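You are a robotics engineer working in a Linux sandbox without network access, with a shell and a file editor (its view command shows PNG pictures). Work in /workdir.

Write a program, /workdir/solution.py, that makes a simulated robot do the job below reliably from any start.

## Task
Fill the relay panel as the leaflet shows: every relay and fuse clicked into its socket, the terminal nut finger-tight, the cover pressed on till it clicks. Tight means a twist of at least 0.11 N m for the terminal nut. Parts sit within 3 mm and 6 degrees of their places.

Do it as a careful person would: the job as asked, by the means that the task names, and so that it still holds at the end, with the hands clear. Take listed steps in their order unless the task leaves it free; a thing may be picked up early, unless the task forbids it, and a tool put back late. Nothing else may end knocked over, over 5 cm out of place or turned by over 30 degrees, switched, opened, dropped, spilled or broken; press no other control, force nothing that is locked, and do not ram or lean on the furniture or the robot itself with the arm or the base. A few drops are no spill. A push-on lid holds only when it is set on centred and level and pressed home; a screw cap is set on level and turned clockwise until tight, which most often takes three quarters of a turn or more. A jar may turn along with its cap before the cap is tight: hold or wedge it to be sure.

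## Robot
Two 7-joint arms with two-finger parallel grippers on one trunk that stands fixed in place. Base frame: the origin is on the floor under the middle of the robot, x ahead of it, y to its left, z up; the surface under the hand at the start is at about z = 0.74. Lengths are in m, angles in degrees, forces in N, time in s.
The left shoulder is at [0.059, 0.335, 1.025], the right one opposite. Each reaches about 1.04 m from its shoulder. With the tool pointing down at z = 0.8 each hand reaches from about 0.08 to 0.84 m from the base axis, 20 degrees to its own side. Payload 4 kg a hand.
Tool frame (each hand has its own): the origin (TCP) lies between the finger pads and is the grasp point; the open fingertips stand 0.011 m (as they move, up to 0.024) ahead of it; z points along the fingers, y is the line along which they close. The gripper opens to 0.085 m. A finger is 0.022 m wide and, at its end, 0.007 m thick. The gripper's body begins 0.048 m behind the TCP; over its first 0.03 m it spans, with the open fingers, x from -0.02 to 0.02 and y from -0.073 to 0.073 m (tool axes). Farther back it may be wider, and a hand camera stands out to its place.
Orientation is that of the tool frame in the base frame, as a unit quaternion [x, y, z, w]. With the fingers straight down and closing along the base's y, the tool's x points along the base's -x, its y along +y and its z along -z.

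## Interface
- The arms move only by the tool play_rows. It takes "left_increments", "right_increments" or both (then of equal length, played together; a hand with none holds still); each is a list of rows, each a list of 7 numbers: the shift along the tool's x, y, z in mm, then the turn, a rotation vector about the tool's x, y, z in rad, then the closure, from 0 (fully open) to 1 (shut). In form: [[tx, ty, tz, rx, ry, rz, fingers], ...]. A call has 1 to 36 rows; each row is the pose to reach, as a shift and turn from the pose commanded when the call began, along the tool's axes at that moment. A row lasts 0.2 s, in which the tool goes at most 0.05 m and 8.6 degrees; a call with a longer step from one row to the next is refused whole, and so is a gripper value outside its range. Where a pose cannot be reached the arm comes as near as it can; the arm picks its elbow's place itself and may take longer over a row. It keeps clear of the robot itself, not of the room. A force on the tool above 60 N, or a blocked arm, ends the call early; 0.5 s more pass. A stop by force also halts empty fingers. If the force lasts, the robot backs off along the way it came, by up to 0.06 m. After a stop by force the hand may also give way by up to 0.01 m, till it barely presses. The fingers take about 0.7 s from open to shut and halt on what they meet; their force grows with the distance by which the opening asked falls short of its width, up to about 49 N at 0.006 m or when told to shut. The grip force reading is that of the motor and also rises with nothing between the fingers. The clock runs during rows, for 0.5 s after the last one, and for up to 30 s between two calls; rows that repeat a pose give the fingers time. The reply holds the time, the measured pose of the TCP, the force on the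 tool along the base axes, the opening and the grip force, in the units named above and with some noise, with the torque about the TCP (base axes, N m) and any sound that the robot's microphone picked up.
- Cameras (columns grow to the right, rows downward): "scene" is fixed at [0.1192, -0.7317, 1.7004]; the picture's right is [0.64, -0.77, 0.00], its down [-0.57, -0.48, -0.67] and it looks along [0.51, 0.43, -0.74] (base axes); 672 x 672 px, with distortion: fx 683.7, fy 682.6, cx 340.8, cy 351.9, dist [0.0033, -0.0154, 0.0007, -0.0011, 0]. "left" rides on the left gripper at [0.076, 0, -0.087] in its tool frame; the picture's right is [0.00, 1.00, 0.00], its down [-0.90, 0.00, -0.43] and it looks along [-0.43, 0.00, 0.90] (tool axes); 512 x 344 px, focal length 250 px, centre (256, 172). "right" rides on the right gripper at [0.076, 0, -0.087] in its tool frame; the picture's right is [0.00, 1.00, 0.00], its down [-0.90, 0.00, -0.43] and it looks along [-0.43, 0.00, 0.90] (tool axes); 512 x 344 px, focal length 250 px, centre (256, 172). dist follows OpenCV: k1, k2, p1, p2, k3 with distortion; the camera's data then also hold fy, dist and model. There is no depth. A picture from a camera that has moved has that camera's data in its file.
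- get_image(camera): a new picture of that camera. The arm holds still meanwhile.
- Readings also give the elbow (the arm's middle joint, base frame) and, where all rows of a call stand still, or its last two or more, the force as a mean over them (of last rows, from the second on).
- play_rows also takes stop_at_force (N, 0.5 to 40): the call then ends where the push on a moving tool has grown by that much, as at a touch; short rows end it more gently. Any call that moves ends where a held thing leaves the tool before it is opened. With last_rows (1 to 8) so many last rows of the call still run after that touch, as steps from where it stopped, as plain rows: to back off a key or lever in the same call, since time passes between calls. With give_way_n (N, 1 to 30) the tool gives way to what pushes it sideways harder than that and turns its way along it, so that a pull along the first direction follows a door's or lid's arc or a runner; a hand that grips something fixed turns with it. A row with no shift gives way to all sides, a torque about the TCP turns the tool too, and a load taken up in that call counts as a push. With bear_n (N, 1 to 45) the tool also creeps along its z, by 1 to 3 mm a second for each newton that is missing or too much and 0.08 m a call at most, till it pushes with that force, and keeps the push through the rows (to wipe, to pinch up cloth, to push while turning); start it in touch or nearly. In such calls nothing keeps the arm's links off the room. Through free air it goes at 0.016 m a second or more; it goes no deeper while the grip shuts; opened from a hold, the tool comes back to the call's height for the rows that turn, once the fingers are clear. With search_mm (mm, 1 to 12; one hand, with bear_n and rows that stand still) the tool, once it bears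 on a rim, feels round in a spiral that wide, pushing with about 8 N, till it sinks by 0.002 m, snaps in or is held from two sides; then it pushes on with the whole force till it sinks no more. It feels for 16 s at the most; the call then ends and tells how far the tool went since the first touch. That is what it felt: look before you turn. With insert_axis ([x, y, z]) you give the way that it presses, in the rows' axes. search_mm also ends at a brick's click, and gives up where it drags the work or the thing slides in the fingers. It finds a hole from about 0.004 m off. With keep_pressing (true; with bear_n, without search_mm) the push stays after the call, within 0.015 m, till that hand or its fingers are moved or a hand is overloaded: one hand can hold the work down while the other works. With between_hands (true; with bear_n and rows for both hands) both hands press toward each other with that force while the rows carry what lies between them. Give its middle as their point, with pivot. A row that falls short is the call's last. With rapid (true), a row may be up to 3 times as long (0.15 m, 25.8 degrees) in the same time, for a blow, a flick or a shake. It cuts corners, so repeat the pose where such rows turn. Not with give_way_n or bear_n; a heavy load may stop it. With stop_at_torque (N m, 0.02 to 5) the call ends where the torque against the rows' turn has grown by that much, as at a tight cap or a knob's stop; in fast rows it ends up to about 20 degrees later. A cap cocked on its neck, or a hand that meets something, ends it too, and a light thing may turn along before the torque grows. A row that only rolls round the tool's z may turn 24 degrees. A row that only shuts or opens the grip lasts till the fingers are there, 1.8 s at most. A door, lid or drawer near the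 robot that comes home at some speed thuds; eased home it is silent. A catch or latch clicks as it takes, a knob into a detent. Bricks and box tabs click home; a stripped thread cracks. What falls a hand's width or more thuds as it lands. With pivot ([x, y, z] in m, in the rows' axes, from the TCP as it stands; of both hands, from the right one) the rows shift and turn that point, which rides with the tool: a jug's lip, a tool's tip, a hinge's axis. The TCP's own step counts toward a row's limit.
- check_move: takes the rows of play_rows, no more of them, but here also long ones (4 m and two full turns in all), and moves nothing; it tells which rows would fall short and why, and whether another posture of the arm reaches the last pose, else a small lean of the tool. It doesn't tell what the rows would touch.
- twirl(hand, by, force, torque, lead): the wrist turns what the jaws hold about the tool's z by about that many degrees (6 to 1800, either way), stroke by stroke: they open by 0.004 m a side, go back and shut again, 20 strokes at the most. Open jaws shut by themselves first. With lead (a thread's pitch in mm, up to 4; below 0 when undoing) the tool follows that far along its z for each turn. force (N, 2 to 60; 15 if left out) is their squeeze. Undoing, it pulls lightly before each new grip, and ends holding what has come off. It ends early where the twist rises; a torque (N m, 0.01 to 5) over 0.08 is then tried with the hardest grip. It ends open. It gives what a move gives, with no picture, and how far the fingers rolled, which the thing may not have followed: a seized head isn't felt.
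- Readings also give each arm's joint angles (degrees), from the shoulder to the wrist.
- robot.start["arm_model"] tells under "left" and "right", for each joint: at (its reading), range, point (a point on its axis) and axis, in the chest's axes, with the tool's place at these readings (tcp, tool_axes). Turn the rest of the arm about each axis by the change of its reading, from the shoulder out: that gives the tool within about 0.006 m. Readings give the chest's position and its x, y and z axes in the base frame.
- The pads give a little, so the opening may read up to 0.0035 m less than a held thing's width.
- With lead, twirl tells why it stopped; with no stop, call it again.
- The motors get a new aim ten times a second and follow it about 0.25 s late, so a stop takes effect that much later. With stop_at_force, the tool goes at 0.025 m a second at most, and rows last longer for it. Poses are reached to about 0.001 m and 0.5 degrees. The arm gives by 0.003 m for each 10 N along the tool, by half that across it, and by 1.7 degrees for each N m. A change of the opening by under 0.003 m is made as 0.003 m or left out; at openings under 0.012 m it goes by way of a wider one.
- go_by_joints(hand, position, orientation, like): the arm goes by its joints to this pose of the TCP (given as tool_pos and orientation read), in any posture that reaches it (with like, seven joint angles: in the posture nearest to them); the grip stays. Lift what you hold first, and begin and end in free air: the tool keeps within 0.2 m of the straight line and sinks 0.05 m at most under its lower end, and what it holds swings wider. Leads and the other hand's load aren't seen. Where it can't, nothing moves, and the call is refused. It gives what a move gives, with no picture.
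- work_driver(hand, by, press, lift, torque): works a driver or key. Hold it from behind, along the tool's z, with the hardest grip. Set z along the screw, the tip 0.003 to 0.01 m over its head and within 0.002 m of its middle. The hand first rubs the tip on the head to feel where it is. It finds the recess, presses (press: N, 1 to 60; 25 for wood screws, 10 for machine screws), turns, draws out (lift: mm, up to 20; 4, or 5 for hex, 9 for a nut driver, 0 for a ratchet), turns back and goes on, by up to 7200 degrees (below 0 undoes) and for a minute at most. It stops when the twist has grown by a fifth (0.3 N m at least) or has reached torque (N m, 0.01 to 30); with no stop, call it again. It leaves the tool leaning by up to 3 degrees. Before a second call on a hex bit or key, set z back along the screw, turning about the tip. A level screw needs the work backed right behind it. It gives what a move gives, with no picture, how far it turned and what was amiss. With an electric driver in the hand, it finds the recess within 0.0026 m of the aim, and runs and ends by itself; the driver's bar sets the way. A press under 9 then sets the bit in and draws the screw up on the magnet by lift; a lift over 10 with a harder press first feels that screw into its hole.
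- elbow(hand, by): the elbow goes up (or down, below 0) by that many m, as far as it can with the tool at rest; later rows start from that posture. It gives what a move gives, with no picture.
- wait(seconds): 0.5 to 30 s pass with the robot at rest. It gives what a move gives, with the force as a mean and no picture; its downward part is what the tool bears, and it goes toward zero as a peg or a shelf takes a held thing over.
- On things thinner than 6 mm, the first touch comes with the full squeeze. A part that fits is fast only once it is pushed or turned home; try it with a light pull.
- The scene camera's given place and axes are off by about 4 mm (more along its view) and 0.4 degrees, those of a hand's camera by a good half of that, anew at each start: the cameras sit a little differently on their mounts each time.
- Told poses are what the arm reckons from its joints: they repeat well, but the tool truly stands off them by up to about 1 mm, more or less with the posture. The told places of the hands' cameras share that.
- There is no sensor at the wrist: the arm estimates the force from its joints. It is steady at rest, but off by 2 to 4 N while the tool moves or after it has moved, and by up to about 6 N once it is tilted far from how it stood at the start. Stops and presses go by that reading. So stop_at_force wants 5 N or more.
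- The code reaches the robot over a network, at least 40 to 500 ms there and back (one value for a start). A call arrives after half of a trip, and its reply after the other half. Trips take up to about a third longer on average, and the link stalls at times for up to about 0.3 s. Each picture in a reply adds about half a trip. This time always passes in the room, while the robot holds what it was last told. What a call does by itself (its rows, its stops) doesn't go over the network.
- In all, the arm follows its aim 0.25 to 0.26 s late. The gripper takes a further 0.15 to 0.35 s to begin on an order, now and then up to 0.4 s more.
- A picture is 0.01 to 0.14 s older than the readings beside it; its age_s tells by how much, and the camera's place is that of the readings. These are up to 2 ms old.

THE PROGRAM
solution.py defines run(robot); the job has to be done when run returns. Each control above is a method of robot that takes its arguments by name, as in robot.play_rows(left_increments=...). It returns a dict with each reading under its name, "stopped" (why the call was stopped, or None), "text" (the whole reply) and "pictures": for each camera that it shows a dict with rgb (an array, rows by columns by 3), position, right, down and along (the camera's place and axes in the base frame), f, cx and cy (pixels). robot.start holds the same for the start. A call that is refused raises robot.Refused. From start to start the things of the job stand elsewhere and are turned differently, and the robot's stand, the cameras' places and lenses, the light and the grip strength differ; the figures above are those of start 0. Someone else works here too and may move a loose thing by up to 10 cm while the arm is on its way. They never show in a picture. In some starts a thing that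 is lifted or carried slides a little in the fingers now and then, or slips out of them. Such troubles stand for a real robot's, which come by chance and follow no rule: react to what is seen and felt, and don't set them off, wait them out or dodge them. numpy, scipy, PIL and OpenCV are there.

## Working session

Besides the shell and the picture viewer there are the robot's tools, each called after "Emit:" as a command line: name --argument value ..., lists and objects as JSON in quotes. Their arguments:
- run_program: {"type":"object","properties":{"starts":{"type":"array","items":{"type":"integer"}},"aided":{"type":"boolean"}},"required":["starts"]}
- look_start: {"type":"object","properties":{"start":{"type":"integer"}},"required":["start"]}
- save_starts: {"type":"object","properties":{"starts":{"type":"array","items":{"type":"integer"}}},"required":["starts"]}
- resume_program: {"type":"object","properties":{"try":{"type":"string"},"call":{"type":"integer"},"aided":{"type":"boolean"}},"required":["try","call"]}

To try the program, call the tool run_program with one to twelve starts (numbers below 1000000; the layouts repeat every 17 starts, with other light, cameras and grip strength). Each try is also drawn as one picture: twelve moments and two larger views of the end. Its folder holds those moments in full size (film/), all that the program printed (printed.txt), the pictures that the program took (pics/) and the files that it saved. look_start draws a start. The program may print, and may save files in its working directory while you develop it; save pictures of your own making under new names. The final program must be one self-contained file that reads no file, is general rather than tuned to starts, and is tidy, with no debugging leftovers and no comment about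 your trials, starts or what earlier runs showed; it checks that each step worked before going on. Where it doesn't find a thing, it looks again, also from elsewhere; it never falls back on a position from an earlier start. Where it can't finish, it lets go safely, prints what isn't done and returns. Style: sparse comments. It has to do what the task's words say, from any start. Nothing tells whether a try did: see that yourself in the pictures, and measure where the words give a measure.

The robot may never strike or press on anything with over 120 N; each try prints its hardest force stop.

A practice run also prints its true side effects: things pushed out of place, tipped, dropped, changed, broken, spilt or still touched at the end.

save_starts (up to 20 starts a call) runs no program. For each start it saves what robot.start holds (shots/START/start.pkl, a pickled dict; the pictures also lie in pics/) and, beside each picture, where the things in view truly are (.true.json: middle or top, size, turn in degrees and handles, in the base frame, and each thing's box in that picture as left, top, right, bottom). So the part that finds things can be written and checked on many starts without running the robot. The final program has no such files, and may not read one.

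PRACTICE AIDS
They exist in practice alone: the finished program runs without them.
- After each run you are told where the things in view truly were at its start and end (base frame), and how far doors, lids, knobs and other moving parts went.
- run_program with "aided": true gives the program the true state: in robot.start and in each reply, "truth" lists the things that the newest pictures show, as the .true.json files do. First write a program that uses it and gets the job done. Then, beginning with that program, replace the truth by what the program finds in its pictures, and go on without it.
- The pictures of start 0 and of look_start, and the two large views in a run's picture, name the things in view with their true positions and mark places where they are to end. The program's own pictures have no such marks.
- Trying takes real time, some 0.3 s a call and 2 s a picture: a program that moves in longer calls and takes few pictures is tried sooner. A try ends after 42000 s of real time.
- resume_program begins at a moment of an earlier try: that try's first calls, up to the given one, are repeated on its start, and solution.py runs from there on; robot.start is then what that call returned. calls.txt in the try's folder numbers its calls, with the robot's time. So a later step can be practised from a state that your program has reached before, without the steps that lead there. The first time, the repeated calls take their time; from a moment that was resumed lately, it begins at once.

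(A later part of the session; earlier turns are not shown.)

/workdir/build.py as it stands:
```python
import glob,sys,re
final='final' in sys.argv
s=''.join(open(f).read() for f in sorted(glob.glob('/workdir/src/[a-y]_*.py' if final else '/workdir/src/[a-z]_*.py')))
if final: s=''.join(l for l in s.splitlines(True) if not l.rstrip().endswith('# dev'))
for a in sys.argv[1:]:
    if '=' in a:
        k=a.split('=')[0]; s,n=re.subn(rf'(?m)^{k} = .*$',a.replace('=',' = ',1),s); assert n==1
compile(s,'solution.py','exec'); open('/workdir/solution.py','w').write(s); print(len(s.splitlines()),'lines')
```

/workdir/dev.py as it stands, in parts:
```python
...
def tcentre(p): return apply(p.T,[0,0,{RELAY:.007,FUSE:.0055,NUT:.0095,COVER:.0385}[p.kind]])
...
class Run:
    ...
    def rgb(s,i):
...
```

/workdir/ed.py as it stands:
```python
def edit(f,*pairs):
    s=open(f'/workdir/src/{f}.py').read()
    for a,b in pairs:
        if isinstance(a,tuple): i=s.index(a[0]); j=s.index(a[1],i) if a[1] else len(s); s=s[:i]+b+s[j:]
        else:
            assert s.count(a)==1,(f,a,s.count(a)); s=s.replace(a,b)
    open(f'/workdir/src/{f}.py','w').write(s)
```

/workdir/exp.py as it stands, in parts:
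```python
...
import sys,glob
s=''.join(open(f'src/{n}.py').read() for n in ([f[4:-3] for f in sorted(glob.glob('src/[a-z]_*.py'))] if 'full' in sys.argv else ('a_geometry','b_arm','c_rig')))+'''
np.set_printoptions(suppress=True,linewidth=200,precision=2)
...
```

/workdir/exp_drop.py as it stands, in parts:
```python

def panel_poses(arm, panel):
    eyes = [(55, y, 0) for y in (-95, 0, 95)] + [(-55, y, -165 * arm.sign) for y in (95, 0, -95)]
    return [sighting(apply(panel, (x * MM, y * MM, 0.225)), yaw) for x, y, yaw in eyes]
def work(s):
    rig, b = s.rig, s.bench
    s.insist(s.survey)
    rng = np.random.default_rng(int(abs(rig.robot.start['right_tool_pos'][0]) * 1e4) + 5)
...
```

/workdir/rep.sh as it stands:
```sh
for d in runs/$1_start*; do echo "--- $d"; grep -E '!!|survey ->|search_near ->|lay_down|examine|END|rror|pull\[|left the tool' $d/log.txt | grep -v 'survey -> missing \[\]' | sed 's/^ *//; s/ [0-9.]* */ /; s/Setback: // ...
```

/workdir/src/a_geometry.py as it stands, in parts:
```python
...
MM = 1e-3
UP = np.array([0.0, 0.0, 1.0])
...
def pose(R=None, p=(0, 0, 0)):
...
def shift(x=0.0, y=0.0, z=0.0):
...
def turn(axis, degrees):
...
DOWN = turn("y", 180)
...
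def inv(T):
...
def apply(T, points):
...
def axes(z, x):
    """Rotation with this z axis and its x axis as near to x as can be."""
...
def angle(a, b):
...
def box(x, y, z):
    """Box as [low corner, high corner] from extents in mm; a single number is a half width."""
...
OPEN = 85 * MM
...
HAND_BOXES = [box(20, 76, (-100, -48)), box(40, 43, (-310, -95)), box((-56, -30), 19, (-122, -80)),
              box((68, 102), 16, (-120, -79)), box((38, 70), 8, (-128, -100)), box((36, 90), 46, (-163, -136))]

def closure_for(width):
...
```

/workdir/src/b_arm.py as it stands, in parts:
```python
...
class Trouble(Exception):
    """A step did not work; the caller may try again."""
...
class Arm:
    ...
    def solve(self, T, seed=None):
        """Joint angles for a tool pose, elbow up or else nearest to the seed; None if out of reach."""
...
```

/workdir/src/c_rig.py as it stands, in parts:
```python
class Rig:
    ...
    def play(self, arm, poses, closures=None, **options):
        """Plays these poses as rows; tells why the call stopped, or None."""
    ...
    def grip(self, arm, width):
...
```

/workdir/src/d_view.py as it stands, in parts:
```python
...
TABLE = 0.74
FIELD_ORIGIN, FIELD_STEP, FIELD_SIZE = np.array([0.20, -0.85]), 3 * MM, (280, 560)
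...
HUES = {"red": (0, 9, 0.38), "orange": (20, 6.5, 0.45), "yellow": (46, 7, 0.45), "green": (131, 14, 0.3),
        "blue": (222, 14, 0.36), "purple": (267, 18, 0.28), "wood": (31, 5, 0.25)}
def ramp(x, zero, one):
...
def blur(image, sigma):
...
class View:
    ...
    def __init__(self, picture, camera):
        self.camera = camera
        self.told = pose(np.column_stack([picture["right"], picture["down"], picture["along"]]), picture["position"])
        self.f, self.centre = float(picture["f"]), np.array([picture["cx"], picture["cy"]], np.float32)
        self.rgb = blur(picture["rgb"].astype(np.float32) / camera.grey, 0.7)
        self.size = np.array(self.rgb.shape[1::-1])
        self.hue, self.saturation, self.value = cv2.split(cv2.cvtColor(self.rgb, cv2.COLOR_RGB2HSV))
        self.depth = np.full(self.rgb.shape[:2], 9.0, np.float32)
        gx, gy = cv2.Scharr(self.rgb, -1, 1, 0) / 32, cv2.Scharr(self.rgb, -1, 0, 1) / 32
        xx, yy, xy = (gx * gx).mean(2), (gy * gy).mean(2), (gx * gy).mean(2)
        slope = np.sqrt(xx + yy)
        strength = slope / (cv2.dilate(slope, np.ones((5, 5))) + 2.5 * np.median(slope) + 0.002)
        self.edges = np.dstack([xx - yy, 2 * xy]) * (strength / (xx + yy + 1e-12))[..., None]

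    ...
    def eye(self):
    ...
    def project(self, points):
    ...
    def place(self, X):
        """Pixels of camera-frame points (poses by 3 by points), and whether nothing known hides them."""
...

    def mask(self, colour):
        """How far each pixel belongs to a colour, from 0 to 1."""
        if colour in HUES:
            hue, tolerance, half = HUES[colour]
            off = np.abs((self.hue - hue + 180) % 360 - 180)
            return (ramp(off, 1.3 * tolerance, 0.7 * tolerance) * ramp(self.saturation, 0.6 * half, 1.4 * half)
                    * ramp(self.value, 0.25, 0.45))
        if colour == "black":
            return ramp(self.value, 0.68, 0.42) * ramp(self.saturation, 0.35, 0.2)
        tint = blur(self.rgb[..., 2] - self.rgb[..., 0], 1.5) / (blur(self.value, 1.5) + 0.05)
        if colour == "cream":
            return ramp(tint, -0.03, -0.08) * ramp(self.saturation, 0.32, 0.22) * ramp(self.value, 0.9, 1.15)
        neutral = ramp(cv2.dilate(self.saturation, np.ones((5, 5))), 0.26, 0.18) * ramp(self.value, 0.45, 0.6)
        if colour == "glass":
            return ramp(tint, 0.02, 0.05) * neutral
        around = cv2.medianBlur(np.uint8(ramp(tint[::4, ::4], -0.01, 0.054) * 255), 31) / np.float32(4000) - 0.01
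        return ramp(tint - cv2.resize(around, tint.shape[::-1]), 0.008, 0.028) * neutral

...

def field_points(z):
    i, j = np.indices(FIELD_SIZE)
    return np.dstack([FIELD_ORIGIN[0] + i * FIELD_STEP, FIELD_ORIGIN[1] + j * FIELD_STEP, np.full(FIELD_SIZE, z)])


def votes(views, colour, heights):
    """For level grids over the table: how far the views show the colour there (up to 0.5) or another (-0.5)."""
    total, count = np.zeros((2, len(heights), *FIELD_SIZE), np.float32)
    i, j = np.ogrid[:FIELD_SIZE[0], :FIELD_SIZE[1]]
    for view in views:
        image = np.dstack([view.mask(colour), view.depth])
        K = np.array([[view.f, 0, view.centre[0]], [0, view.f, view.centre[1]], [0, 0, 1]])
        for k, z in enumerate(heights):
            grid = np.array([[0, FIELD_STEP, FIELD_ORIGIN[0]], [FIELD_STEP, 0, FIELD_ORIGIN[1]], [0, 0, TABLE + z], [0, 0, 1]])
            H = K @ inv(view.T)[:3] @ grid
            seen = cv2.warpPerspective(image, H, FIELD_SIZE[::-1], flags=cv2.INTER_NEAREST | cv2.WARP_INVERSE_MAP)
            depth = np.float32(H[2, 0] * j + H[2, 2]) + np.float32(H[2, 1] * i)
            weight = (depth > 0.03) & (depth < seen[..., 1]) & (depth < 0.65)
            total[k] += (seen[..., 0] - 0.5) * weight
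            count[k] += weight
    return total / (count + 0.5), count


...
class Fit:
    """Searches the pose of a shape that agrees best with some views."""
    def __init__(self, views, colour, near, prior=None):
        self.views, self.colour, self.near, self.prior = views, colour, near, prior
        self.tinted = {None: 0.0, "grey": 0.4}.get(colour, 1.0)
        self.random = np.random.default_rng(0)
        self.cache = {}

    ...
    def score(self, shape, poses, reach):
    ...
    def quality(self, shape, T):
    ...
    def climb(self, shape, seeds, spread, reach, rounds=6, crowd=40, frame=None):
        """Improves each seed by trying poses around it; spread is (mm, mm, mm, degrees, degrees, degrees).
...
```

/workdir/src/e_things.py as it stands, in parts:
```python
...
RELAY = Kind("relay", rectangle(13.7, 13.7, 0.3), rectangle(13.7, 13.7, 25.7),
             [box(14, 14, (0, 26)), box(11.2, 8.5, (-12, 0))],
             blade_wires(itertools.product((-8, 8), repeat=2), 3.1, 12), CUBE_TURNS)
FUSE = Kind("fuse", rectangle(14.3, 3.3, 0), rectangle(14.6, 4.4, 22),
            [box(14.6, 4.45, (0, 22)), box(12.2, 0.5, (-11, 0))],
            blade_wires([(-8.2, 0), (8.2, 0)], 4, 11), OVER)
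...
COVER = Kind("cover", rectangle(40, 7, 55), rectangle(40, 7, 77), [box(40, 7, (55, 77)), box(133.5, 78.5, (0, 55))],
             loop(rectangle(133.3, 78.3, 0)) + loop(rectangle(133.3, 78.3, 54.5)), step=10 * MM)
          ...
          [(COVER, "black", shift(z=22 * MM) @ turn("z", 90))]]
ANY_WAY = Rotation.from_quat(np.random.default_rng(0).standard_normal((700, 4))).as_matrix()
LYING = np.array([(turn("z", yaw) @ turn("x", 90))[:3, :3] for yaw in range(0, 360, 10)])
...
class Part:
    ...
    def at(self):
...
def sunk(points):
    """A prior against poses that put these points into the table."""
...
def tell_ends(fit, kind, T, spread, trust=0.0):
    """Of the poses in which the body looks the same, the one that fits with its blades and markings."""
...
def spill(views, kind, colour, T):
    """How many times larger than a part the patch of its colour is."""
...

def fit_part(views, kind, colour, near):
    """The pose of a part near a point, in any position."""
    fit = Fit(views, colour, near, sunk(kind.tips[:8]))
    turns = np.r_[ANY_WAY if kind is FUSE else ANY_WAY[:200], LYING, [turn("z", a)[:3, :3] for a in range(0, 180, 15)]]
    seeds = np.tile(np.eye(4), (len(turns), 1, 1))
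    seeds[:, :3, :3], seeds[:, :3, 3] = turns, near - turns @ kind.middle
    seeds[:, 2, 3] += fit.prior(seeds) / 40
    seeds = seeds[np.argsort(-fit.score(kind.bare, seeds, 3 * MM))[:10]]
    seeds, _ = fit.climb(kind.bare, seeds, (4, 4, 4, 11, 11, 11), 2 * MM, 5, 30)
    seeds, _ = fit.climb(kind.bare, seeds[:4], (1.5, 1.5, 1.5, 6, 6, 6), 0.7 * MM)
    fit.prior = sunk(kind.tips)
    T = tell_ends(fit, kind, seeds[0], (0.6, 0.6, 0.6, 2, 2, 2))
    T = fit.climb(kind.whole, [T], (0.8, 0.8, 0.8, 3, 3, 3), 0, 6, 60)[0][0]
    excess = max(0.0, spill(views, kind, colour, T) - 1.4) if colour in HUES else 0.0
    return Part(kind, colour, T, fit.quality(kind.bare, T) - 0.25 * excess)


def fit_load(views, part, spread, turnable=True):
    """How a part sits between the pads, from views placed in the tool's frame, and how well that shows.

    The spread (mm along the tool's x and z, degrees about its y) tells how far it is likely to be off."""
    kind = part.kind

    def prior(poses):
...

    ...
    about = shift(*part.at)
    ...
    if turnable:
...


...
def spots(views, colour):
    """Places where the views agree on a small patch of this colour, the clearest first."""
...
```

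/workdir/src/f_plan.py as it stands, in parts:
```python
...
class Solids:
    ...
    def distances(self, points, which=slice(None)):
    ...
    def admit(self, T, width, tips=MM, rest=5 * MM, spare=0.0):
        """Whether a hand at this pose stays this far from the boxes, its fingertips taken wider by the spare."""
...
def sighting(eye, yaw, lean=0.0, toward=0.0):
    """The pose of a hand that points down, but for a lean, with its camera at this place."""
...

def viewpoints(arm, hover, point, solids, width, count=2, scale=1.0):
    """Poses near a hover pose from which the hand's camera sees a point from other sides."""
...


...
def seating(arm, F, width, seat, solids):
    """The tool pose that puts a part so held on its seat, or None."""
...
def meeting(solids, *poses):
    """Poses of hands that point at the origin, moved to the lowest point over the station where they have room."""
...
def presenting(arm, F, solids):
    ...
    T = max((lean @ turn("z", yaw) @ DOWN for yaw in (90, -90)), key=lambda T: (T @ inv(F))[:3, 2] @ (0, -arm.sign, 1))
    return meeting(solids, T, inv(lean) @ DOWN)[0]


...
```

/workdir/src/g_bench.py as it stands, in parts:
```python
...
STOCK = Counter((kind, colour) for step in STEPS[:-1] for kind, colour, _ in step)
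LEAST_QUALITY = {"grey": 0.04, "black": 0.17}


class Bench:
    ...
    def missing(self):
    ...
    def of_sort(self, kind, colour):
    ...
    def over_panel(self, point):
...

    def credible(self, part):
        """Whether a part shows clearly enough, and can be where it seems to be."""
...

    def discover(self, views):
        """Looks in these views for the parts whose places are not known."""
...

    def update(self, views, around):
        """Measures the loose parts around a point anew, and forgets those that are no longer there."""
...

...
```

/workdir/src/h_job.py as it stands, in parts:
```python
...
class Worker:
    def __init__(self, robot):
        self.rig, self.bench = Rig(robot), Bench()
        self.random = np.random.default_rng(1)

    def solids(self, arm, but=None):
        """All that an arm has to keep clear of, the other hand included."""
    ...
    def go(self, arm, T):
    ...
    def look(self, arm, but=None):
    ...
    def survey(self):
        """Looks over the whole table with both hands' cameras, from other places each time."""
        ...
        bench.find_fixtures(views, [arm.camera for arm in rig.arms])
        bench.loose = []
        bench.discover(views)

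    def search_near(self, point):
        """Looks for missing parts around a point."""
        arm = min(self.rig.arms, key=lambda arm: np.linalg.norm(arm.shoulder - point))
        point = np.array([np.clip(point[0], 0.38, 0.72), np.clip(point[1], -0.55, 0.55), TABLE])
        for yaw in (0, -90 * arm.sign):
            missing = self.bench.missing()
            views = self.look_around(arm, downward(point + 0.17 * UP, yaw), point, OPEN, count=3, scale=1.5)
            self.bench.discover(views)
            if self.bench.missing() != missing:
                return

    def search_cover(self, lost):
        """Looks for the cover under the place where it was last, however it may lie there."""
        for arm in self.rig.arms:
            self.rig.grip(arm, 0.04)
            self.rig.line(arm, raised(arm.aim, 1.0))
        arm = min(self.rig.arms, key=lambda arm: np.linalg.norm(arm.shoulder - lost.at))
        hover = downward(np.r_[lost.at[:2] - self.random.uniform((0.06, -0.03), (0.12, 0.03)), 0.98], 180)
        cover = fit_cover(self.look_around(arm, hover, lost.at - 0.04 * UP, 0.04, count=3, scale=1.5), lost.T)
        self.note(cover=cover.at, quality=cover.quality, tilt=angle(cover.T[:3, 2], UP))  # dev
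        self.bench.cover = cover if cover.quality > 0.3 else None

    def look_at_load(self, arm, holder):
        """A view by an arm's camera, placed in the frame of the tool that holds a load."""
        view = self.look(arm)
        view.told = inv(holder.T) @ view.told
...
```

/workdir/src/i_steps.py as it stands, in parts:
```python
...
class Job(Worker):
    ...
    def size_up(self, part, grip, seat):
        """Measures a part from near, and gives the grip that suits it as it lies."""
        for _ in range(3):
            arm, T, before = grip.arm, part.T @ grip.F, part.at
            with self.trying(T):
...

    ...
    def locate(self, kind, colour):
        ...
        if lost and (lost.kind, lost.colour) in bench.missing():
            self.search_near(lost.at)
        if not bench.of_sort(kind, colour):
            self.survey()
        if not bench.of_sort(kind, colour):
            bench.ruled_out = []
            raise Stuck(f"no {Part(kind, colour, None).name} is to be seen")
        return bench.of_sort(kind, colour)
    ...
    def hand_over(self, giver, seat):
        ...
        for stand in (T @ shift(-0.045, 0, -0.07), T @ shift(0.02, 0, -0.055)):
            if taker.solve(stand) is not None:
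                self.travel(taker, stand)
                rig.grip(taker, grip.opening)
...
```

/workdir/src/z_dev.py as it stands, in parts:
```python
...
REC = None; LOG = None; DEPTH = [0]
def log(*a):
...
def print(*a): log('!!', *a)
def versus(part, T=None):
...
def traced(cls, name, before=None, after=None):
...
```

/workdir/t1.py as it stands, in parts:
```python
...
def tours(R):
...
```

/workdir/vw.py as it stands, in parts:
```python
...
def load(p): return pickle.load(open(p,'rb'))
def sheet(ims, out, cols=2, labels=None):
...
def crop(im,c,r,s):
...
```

```bash
cd /workdir
cat > e1.py <<'E'
from ed import edit
edit('a_geometry',("box((68, 102), 16, (-120, -79)), box((38, 70), 8, (-128, -100)), box((36, 90), 46, (-163, -136))]",
"box((68, 102), 16, (-120, -79)), box((38, 70), 8, (-128, -100)), box((36, 90), 46, (-163, -136)),\n              box(62, 62, (-370, -250))]"))
edit('d_view',
("        self.depth = np.full(self.rgb.shape[:2], 9.0, np.float32)\n","        self.depth = np.full(self.rgb.shape[:2], 9.0, np.float32)\n        self.changed = None\n"),
('''    def mask(self, colour):
        """How far each pixel belongs to a colour, from 0 to 1."""
''','''    def plane(self, z):
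        """The homography from the cells of a level grid at this height over the table to the pixels."""
        K = np.array([[self.f, 0, self.centre[0]], [0, self.f, self.centre[1]], [0, 0, 1]])
        grid = np.array([[0, FIELD_STEP, FIELD_ORIGIN[0]], [FIELD_STEP, 0, FIELD_ORIGIN[1]], [0, 0, TABLE + z], [0, 0, 1]])
        return K @ inv(self.T)[:3] @ grid

    def compare(self, earlier, z):
        """Notes what has changed, at about this height, since a view from the same place."""
        H = self.plane(z) @ np.linalg.inv(earlier.plane(z))
        before = cv2.warpPerspective(earlier.value, H, self.value.shape[::-1], borderMode=cv2.BORDER_REPLICATE)
        before, now = before * np.median(self.value / (before + 1e-3)) + 0.03, self.value + 0.03
        ratio = np.maximum(now / cv2.dilate(before, None), cv2.erode(before, None) / now)
        self.changed = cv2.morphologyEx(ramp(blur(ratio, 1), 1.05, 1.2), cv2.MORPH_CLOSE, np.ones((7, 7)))

    def mask(self, colour):
        """How far each pixel belongs to a colour, from 0 to 1."""
        if colour == "changed":
            return self.changed
'''),
(("def field_points(z):","def votes("),""),
("""        K = np.array([[view.f, 0, view.centre[0]], [0, view.f, view.centre[1]], [0, 0, 1]])
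        for k, z in enumerate(heights):
            grid = np.array([[0, FIELD_STEP, FIELD_ORIGIN[0]], [FIELD_STEP, 0, FIELD_ORIGIN[1]], [0, 0, TABLE + z], [0, 0, 1]])
            H = K @ inv(view.T)[:3] @ grid
""","""        for k, H in enumerate(map(view.plane, heights)):
"""),
('{None: 0.0, "grey": 0.4}','{None: 0.0, "changed": 0.3, "grey": 0.4}'))
edit('e_things',
(("def fit_part(","def fit_load("),'''def centred(kind, turns, places):
    """Poses of a part, so turned, with its middle at these places."""
    poses = np.tile(np.eye(4), (len(turns), 1, 1))
    poses[:, :3, :3], poses[:, :3, 3] = turns, places - turns @ kind.middle
    return poses


def refine(fit, kind, seeds):
    """The best pose of a part near these poses, which come best first."""
    seeds, _ = fit.climb(kind.bare, seeds, (1.5, 1.5, 1.5, 6, 6, 6), 0.7 * MM)
    fit.prior = sunk(kind.tips)
    T = tell_ends(fit, kind, seeds[0], (0.6, 0.6, 0.6, 2, 2, 2))
    return fit.climb(kind.whole, [T], (0.8, 0.8, 0.8, 3, 3, 3), 0, 6, 60)[0][0]


def fit_part(views, kind, colour, near):
    """The pose of a part near a point, in any position."""
    fit = Fit(views, colour, near, sunk(kind.tips[:8]))
    turns = np.r_[ANY_WAY[:700 if kind is FUSE else 200], LYING, [turn("z", a)[:3, :3] for a in range(0, 180, 15)]]
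    seeds = centred(kind, turns, near)
    seeds[:, 2, 3] += fit.prior(seeds) / 40
    seeds = seeds[np.argsort(-fit.score(kind.bare, seeds, 3 * MM))[:10]]
    T = refine(fit, kind, fit.climb(kind.bare, seeds, (4, 4, 4, 11, 11, 11), 2 * MM, 5, 30)[0][:4])
    excess = max(0.0, spill(views, kind, colour, T) - 1.4) if colour in HUES else 0.0
    return Part(kind, colour, T, fit.quality(kind.bare, T) - 0.25 * excess)


def fit_fallen(views, near):
    """The grey or black relay that has changed these views around a point."""
    fit = Fit(views, "changed", near)
    seeds = centred(RELAY, ANY_WAY, near + fit.random.standard_normal((len(ANY_WAY), 3)) * (7 * MM, 7 * MM, 4 * MM))
    seeds = seeds[np.argsort(-fit.score(RELAY.bare, seeds, 2.5 * MM))[:30]]
    T = refine(fit, RELAY, fit.climb(RELAY.bare, seeds, (3, 3, 3, 9, 9, 9), 1.5 * MM, 5, 30)[0][:8])
    shades = []
    for view in views:
        u, v, free = view.place(np.float32(apply(inv(view.T) @ T, RELAY.filling).T[None]))
        shades += list(cv2.remap(view.value, u, v, cv2.INTER_NEAREST)[free])
    return Part(RELAY, "grey" if np.median(shades or [0]) > 0.65 else "black", T)


'''),
("standard_normal((700, 4))","standard_normal((5000, 4))"))
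edit('f_plan',
('''def viewpoints(''','''def panel_poses(arm, panel):
    eyes = [(55, y, 0) for y in (-95, 0, 95)] + [(-55, y, -165 * arm.sign) for y in (95, 0, -95)]
    return [sighting(apply(panel, (x * MM, y * MM, 0.225)), yaw) for x, y, yaw in eyes]


def viewpoints('''),
("    return meeting(solids, T, inv(lean) @ DOWN)[0]\n","    return meeting(solids, T, pose(axes(-(T @ inv(F))[:3, 2], (1, 0, 0))))[0]\n"))
edit('g_bench',
('LEAST_QUALITY = {"grey": 0.04, "black": 0.17}\n','DULL = ("grey", "black")\nLEAST_QUALITY = {"grey": 0.04, "black": 0.17}\n'),
(("    def credible(","    def discover("),'''    def blends_in(self, part):
        """Whether a part lies where it looks too much like the panel to be measured in the usual way."""
        return part.colour in DULL and self.over_panel(part.at)

    def has_room(self, part):
        return (self.solids(part).distances(apply(part.T, part.kind.filling[::7])).min(0) < -MM).mean() < 0.25

    def credible(self, part):
        """Whether a part shows clearly enough, and can be where it seems to be."""
        return (part.quality > LEAST_QUALITY.get(part.colour, 0.25) and not self.blends_in(part) and self.has_room(part)
                and part.at[0] > 0.2 and abs(part.at[1] - self.panel[1, 3]) < 0.64)

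'''),
("    def update(self, views, around):",'''    def discover_fallen(self, views):
        """Looks for dull relays on the panel, in views that were compared with those of the empty panel."""
        for near, merit in spots(views, "changed"):
            if merit > 0.25 and self.over_panel(near):
                part = fit_fallen(views, np.r_[near[:2], TABLE + 53 * MM])
                if (RELAY, part.colour) in self.missing() and self.has_room(part):
                    self.loose.append(part)

    def update(self, views, around):'''))
edit('h_job',
("        self.random = np.random.default_rng(1)\n","        self.random = np.random.default_rng(1)\n        self.empty_panel = []\n"),
("""        bench.loose = []
        bench.discover(views)
""",'''        bench.loose = []
        bench.discover(views)
        if not self.empty_panel:
            self.picture_panel()

    def picture_panel(self):
        """Takes views of the panel while it is empty, to compare later ones with."""
        arms = sorted(self.rig.arms, key=lambda arm: np.linalg.norm(arm.shoulder - self.bench.panel[:3, 3]))
        views = {}
        for arm in arms:
            for k, T in enumerate(panel_poses(arm, self.bench.panel)):
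                if k not in views and arm.solve(T) is not None and self.bench.solids().admit(T, OPEN, 0.015, 0.012):
                    self.go(arm, T)
                    views[k] = arm, T, self.look(arm)
        self.empty_panel = list(views.values())

    def search_panel(self):
        """Looks on the panel for the dull relays that are missing."""
        if any(colour in DULL for _, colour in self.bench.missing()):
            views = []
            for arm, T, earlier in self.empty_panel:
                self.go(arm, T)
                self.rig.grip(arm, OPEN)
                views.append(self.look(arm))
                views[-1].compare(earlier, 36 * MM)
            self.bench.discover(views)
            self.bench.discover_fallen(views)
'''))
edit('i_steps',
("""        for _ in range(3):
            arm, T, before = grip.arm""","""        for _ in range(0 if self.bench.blends_in(part) else 3):
            arm, T, before = grip.arm"""),
("""            self.search_near(lost.at)
        if not bench.of_sort(kind, colour):
            self.survey()
""","""            self.search_near(lost.at)
        self.search_panel()
        if not bench.of_sort(kind, colour):
            self.survey()
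            self.search_panel()
"""),
("            if taker.solve(stand) is not None:\n","            if taker.solve(stand) is not None and self.bench.solids().admit(stand, grip.opening):\n"))
E
python e1.py && python build.py && cat > t2.py <<'E'
from t1 import *
def cases():
  for s in (0,1,2,3,4,6,7,9,10,12,15,16):
    R=Run(f'018_start{s}'); T=tours(R)
    for k in range(1,len(T)):
        c,V=T[k]
        if len(V)!=len(T[0][1]): continue
        ts={}; seated=[apply(F,(0,0,.007)) for F,b in c['fixtures'] if b[0].tolist()==RELAY.boxes[0].tolist()]
        for v in V:
            for t in v.truth:
                p=apply(inv(R.panel),t['centre'])
                if 'panel relay' in t['name'] and p[2]>.03 and all(np.linalg.norm(a-t['centre'])>.006 for a in seated): ts[t['name'],*np.round(p*100)]=t
        yield s,c,R,V,T[0][1],list(ts.values())
if __name__=='__main__':
  import builtins
  med=np.median; SH=[]
  for s,c,R,V,E,ts in cases():
    for v,e in zip(V,E): v.compare(e,.036)
    b=Bench(); b.panel=R.panel; b.fixtures=lambda but=None:list(c['fixtures'])
    b.discover_fallen(V); out=[]; hit=set()
    for p in b.loose:
        t=min(ts,key=lambda t:np.linalg.norm(tcentre(p)-t['centre']),default=None); err=np.linalg.norm(tcentre(p)-t['centre'])*1e3 if t else 99
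        sh=np.median(np.concatenate([cv2.remap(v.value,*(x:=v.place(np.float32(apply(inv(v.T)@p.T,RELAY.filling).T[None])))[:2],cv2.INTER_NEAREST)[x[2]] for v in V]))
        if err<25: hit.add(id(t))
        out.append(f"[{p.colour} {sh:.2f} "+(f"{t['name'][0]} e{err:.0f} t{angle(p.T[:3,2],UP)-t['tilt']:.0f}]" if err<25 else f'FALSE {np.round(apply(inv(R.panel),p.at)*1e3)}]'))
    if out or ts: print(s,c['what'],*out,*['MISS' for t in ts if id(t) not in hit])
E
OMP_NUM_THREADS=1 python t2.py
```

```text
2206 lines
0 black [black 0.28 b e2 t1]
0 black [black 0.28 b e2 t1]
0 grey [black 0.28 b e2 t1] [grey 0.93 g e1 t-1]
1 black [black 0.40 b e1 t-1]
1 black [black 0.18 FALSE [13. -2. 51.]] [black 0.40 FALSE [12. 25. 48.]]
1 grey [black 0.16 FALSE [13. -1. 50.]] [black 0.37 FALSE [12. 25. 47.]]
2 black [black 0.28 b e1 t-1]
2 black [black 0.30 b e1 t-2] [black 0.31 b e2 t-2]
2 grey [black 0.30 b e2 t-1] [grey 1.01 g e1 t2] [black 0.29 b e1 t-0]
4 black [black 0.29 b e1 t1]
4 black [black 0.32 b e1 t2] [black 0.28 b e1 t-1]
4 grey [black 0.30 b e1 t-2] [black 0.29 b e1 t0] [grey 0.82 g e1 t-1]
6 black [black 0.38 b e2 t0]
6 black [black 0.32 b e3 t-0] [black 0.37 b e2 t0]
6 grey [grey 1.06 g e1 t-1] [black 0.31 b e2 t1]
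7 black [black 0.30 b e1 t0]
7 black [black 0.33 b e1 t-1] [black 0.36 b e1 t2]
7 grey [black 0.34 b e1 t0] [grey 0.91 g e0 t-2] MISS
9 black [black 0.30 b e1 t0]
9 black [black 0.31 b e2 t1] MISS
9 grey [black 0.29 b e2 t1] [grey 0.92 g e2 t1] MISS
10 black [black 0.31 b e2 t-1]
10 black [black 0.30 b e2 t-1] [black 0.31 b e4 t-71]
10 grey [black 0.33 b e2 t-0] [black 0.33 b e4 t-70]
12 black [black 0.36 b e1 t1]
12 black [black 0.36 b e1 t2]
12 grey [grey 1.12 g e1 t0] [black 0.35 b e1 t1]
15 black [black 0.30 b e11 t-87]
15 black [black 0.33 b e2 t0] [black 0.30 b e11 t-90]
15 grey [black 0.30 b e12 t-90] [black 0.35 b e2 t-0]
16 black [black 0.31 b e2 t-0]
16 black [black 0.33 b e2 t-0]
16 grey [grey 0.84 g e12 t-178] [black 0.33 b e1 t1]
```

```bash
cd /workdir && cat > t.py <<'E'
from t2 import *
ims=[];seen=set()
for s,c,R,V,E,ts in cases():
    key=(s,sum(1 for k in seen if k[0]==s)); seen.add(key)
    if key not in ((1,2),(15,0),(10,2),(9,2)): continue
    for v,e in zip(V,E): v.compare(e,.036)
    P=[(m,near,fit_fallen(V,np.r_[near[:2],TABLE+.053])) for near,m in spots(V,'changed') if (np.abs(apply(inv(R.panel),near)[:2])<(.08,.134)).all()]
    for m,near,p in P:
        f=Fit(V,'changed',p.at); print(s,round(m,2),np.round(apply(inv(R.panel),near)*1e3),np.round(apply(inv(R.panel),p.at)*1e3),[round(f.quality(x,p.T),2) for x in (RELAY.bare,RELAY.whole)],f.score(RELAY.whole,p.T[None],0))
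    c0=np.mean([p.at for *_,p in P[-2:]],0)
    for v in V[:6]+[V[0]]*(6-len(V)):
        v.raw=np.uint8((v.raw/255.)**.6*255); u,d=v.project(c0); r=.05*v.f/d; k=125/r
        im=crop(v.raw,u,r,k)
        for *_,p in P:
            for a,b in zip(apply(p.T,RELAY.whole.points),RELAY.whole.wire):
                cv2.circle(im,tuple(np.int32((v.project(a)[0]-u+r)*k)),1,(255,0,0) if b else (0,255,255),-1)
        ims.append(im)
sheet(ims,'o.png',6)
E
OMP_NUM_THREADS=1 python t.py
```

```text
1 0.34 [15. -5. 48.] [13. -2. 51.] [0.04, 0.04] [0.032]
1 0.33 [ 9. 37. 48.] [12. 25. 48.] [0.17, 0.15] [0.149]
9 0.3 [-21.   5.  48.] [-27.  -1.  49.] [0.13, 0.11] [0.114]
9 0.29 [ 30. -16.  48.] [47. 14. 55.] [0.31, 0.31] [0.196]
10 0.41 [  12. -110.   36.] [  -5. -105.   55.] [0.24, 0.2] [0.134]
10 0.35 [15.  4. 48.] [14. 18. 50.] [0.03, 0.03] [0.025]
15 0.42 [ 10. -73.  48.] [ 18. -74.  44.] [0.12, 0.13] [0.101]
15 0.41 [ 28. -76.  48.] [ 18. -74.  44.] [0.12, 0.13] [0.101]
```

View /workdir/o.png

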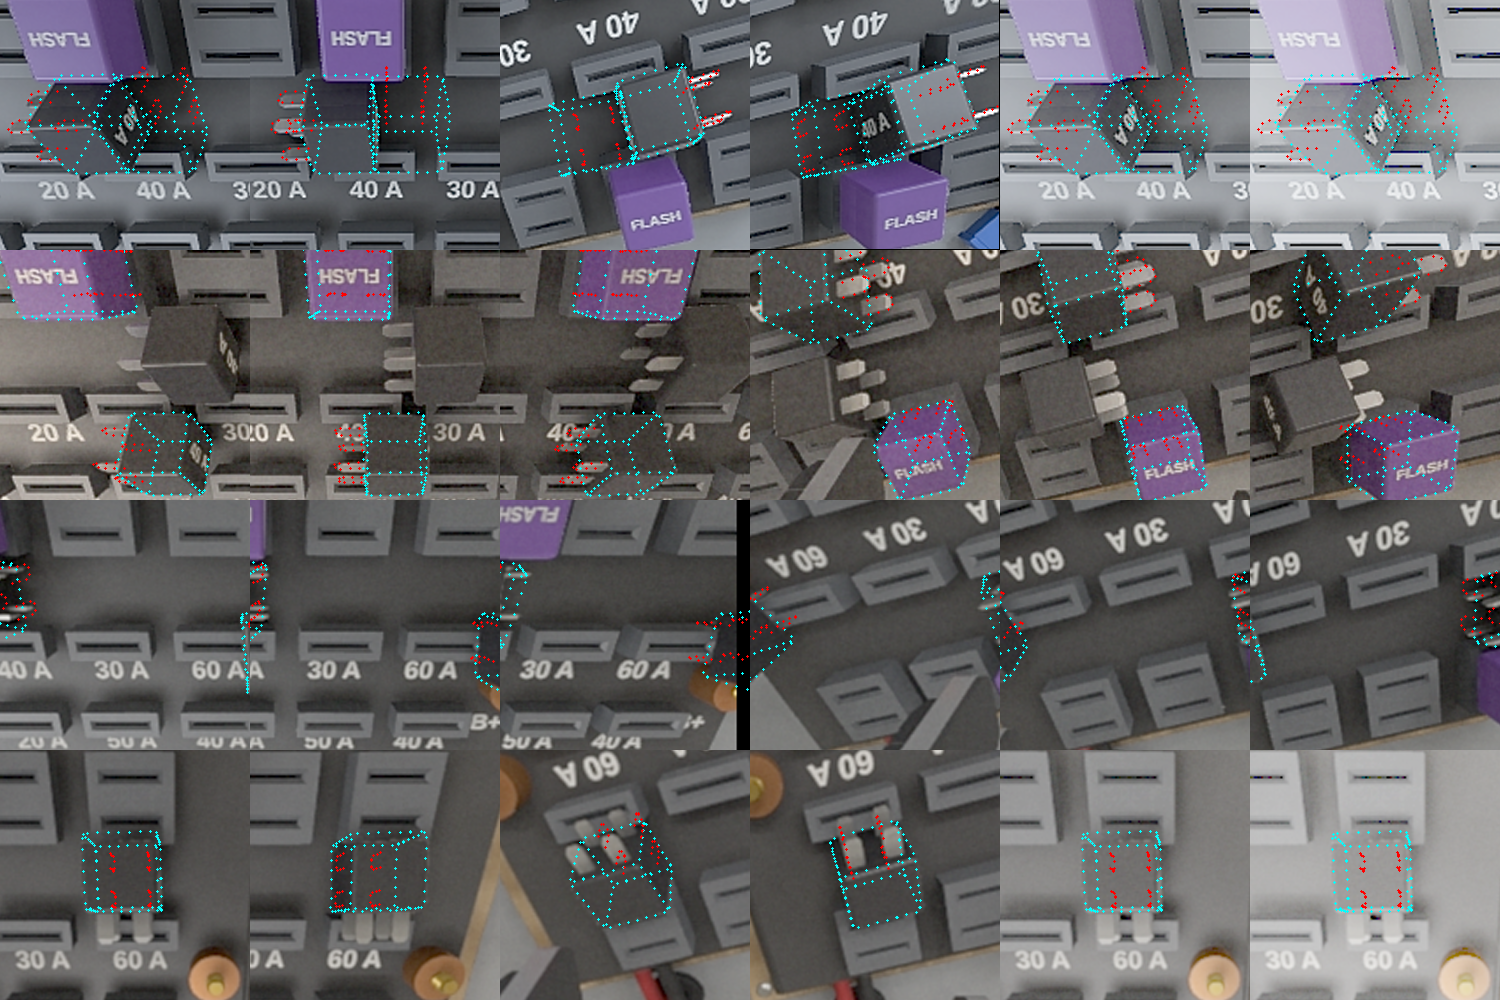

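```bash
cd /workdir && cat > e1.py <<'E'
from ed import edit
edit('e_things',
('''def fit_fallen(views, near):
    """The grey or black relay that has changed these views around a point."""
    fit = Fit(views, "changed", near)
''','''def fit_fallen(views, near, solids):
    """The grey or black relay that has changed these views around a point."""
    def prior(poses):
        return 20 * np.maximum(0, 11 * MM - solids.distances(poses[:, :3, :3] @ RELAY.middle + poses[:, :3, 3]).min(0))

    fit = Fit(views, "changed", near, prior)
'''),
('> 0.65 else "black", T)','> 0.6 else "black", T, fit.quality(RELAY.bare, T))'))
edit('g_bench',(("        for near, merit in spots(views, \"changed\"):","    def update("),'''        places = [near for near, merit in spots(views, "changed") if merit > 0.25 and self.over_panel(near)]
        found = [fit_fallen(views, np.r_[near[:2], TABLE + 53 * MM], self.solids()) for near in places]
        for part in sorted(found, key=lambda part: -part.quality):
            if (RELAY, part.colour) in self.missing() and self.has_room(part):
                self.loose.append(part)

'''))
edit('z_dev',("DROP = 0\n","DROP = 0\nSPILL = 0\n"),
("    Job.press_on = press2\n",'''    Job.press_on = press2
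    traced(Worker, 'search_panel', None, lambda s, r: any(s.bench.blends_in(p) for p in s.bench.loose) and [versus(p) for p in s.bench.loose if s.bench.blends_in(p)])
    line_up = Job.line_up; done = set(); rng = np.random.default_rng(int(abs(REC.start['right_tool_pos'][0]) * 1e4) + SPILL)
    chosen = {int(rng.choice([1, 3])), int(rng.choice([0, 2, 4])), *rng.choice(range(5, 16), SPILL, False).tolist()} if SPILL else ()
    def line_up2(s, arm, place):
        n = len(s.bench.seated)
        if n not in chosen or n in done or arm.load.kind is COVER: return line_up(s, arm, place)
        done.add(n); part = arm.load; b = s.bench
        for _ in range(30):
            at = shift(*rng.uniform(-.025, .025, 2), .0) @ place @ turn('z', rng.uniform(-15, 15))
            T = seating(arm, inv(part.T), arm.span, b.panel @ shift(z=.045) @ at, b.solids())
            if T is not None: break
        log('TEST SPILL', part.name); s.go(arm, T); s.rig.play(arm, [arm.aim], [closure_for(arm.width + .004)]); s.rig.grip(arm, 0)
        raise Trouble('test spill left it in the fingers')
    Job.line_up = line_up2
'''),
("            heard = [l for l in r['text'].splitlines() if l.startswith('heard')]\n","            heard = [l for l in r['text'].splitlines() if l.startswith('heard') or 'leant' in l]\n"))
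E
python e1.py && python build.py SPILL=3 && OMP_NUM_THREADS=1 python t2.py | grep -E 'FALSE|MISS|e[4-9] |e1[0-9]' ; sed -i "s/left the tool'/left the tool|leant|TEST|search_panel'/" rep.sh
```

```text
2224 lines
1 black [black 0.40 FALSE [12. 25. 48.]] [black 0.18 FALSE [13. -2. 51.]]
1 grey [black 0.37 FALSE [12. 25. 47.]] [black 0.16 FALSE [13. -1. 50.]]
6 grey [grey 1.06 g e1 t-1] [black 0.31 b e2 t1] [black 0.32 FALSE [ 47. -11.  54.]]
7 black [black 0.30 b e11 t-96]
7 grey [grey 0.91 g e0 t-2] [black 0.34 b e1 t1] MISS
9 grey [grey 0.92 g e2 t1] [black 0.29 b e2 t1] MISS
10 black [black 0.30 b e2 t-1] [black 0.31 b e4 t-71]
10 grey [black 0.33 b e2 t-0] [black 0.33 b e4 t-70]
15 black [black 0.30 b e11 t-87]
15 black [black 0.33 b e2 t0] [black 0.30 b e12 t-91]
15 grey [black 0.35 b e2 t-0] [black 0.30 b e12 t-90]
16 grey [grey 0.84 g e12 t-178] [black 0.33 b e2 t1]
```

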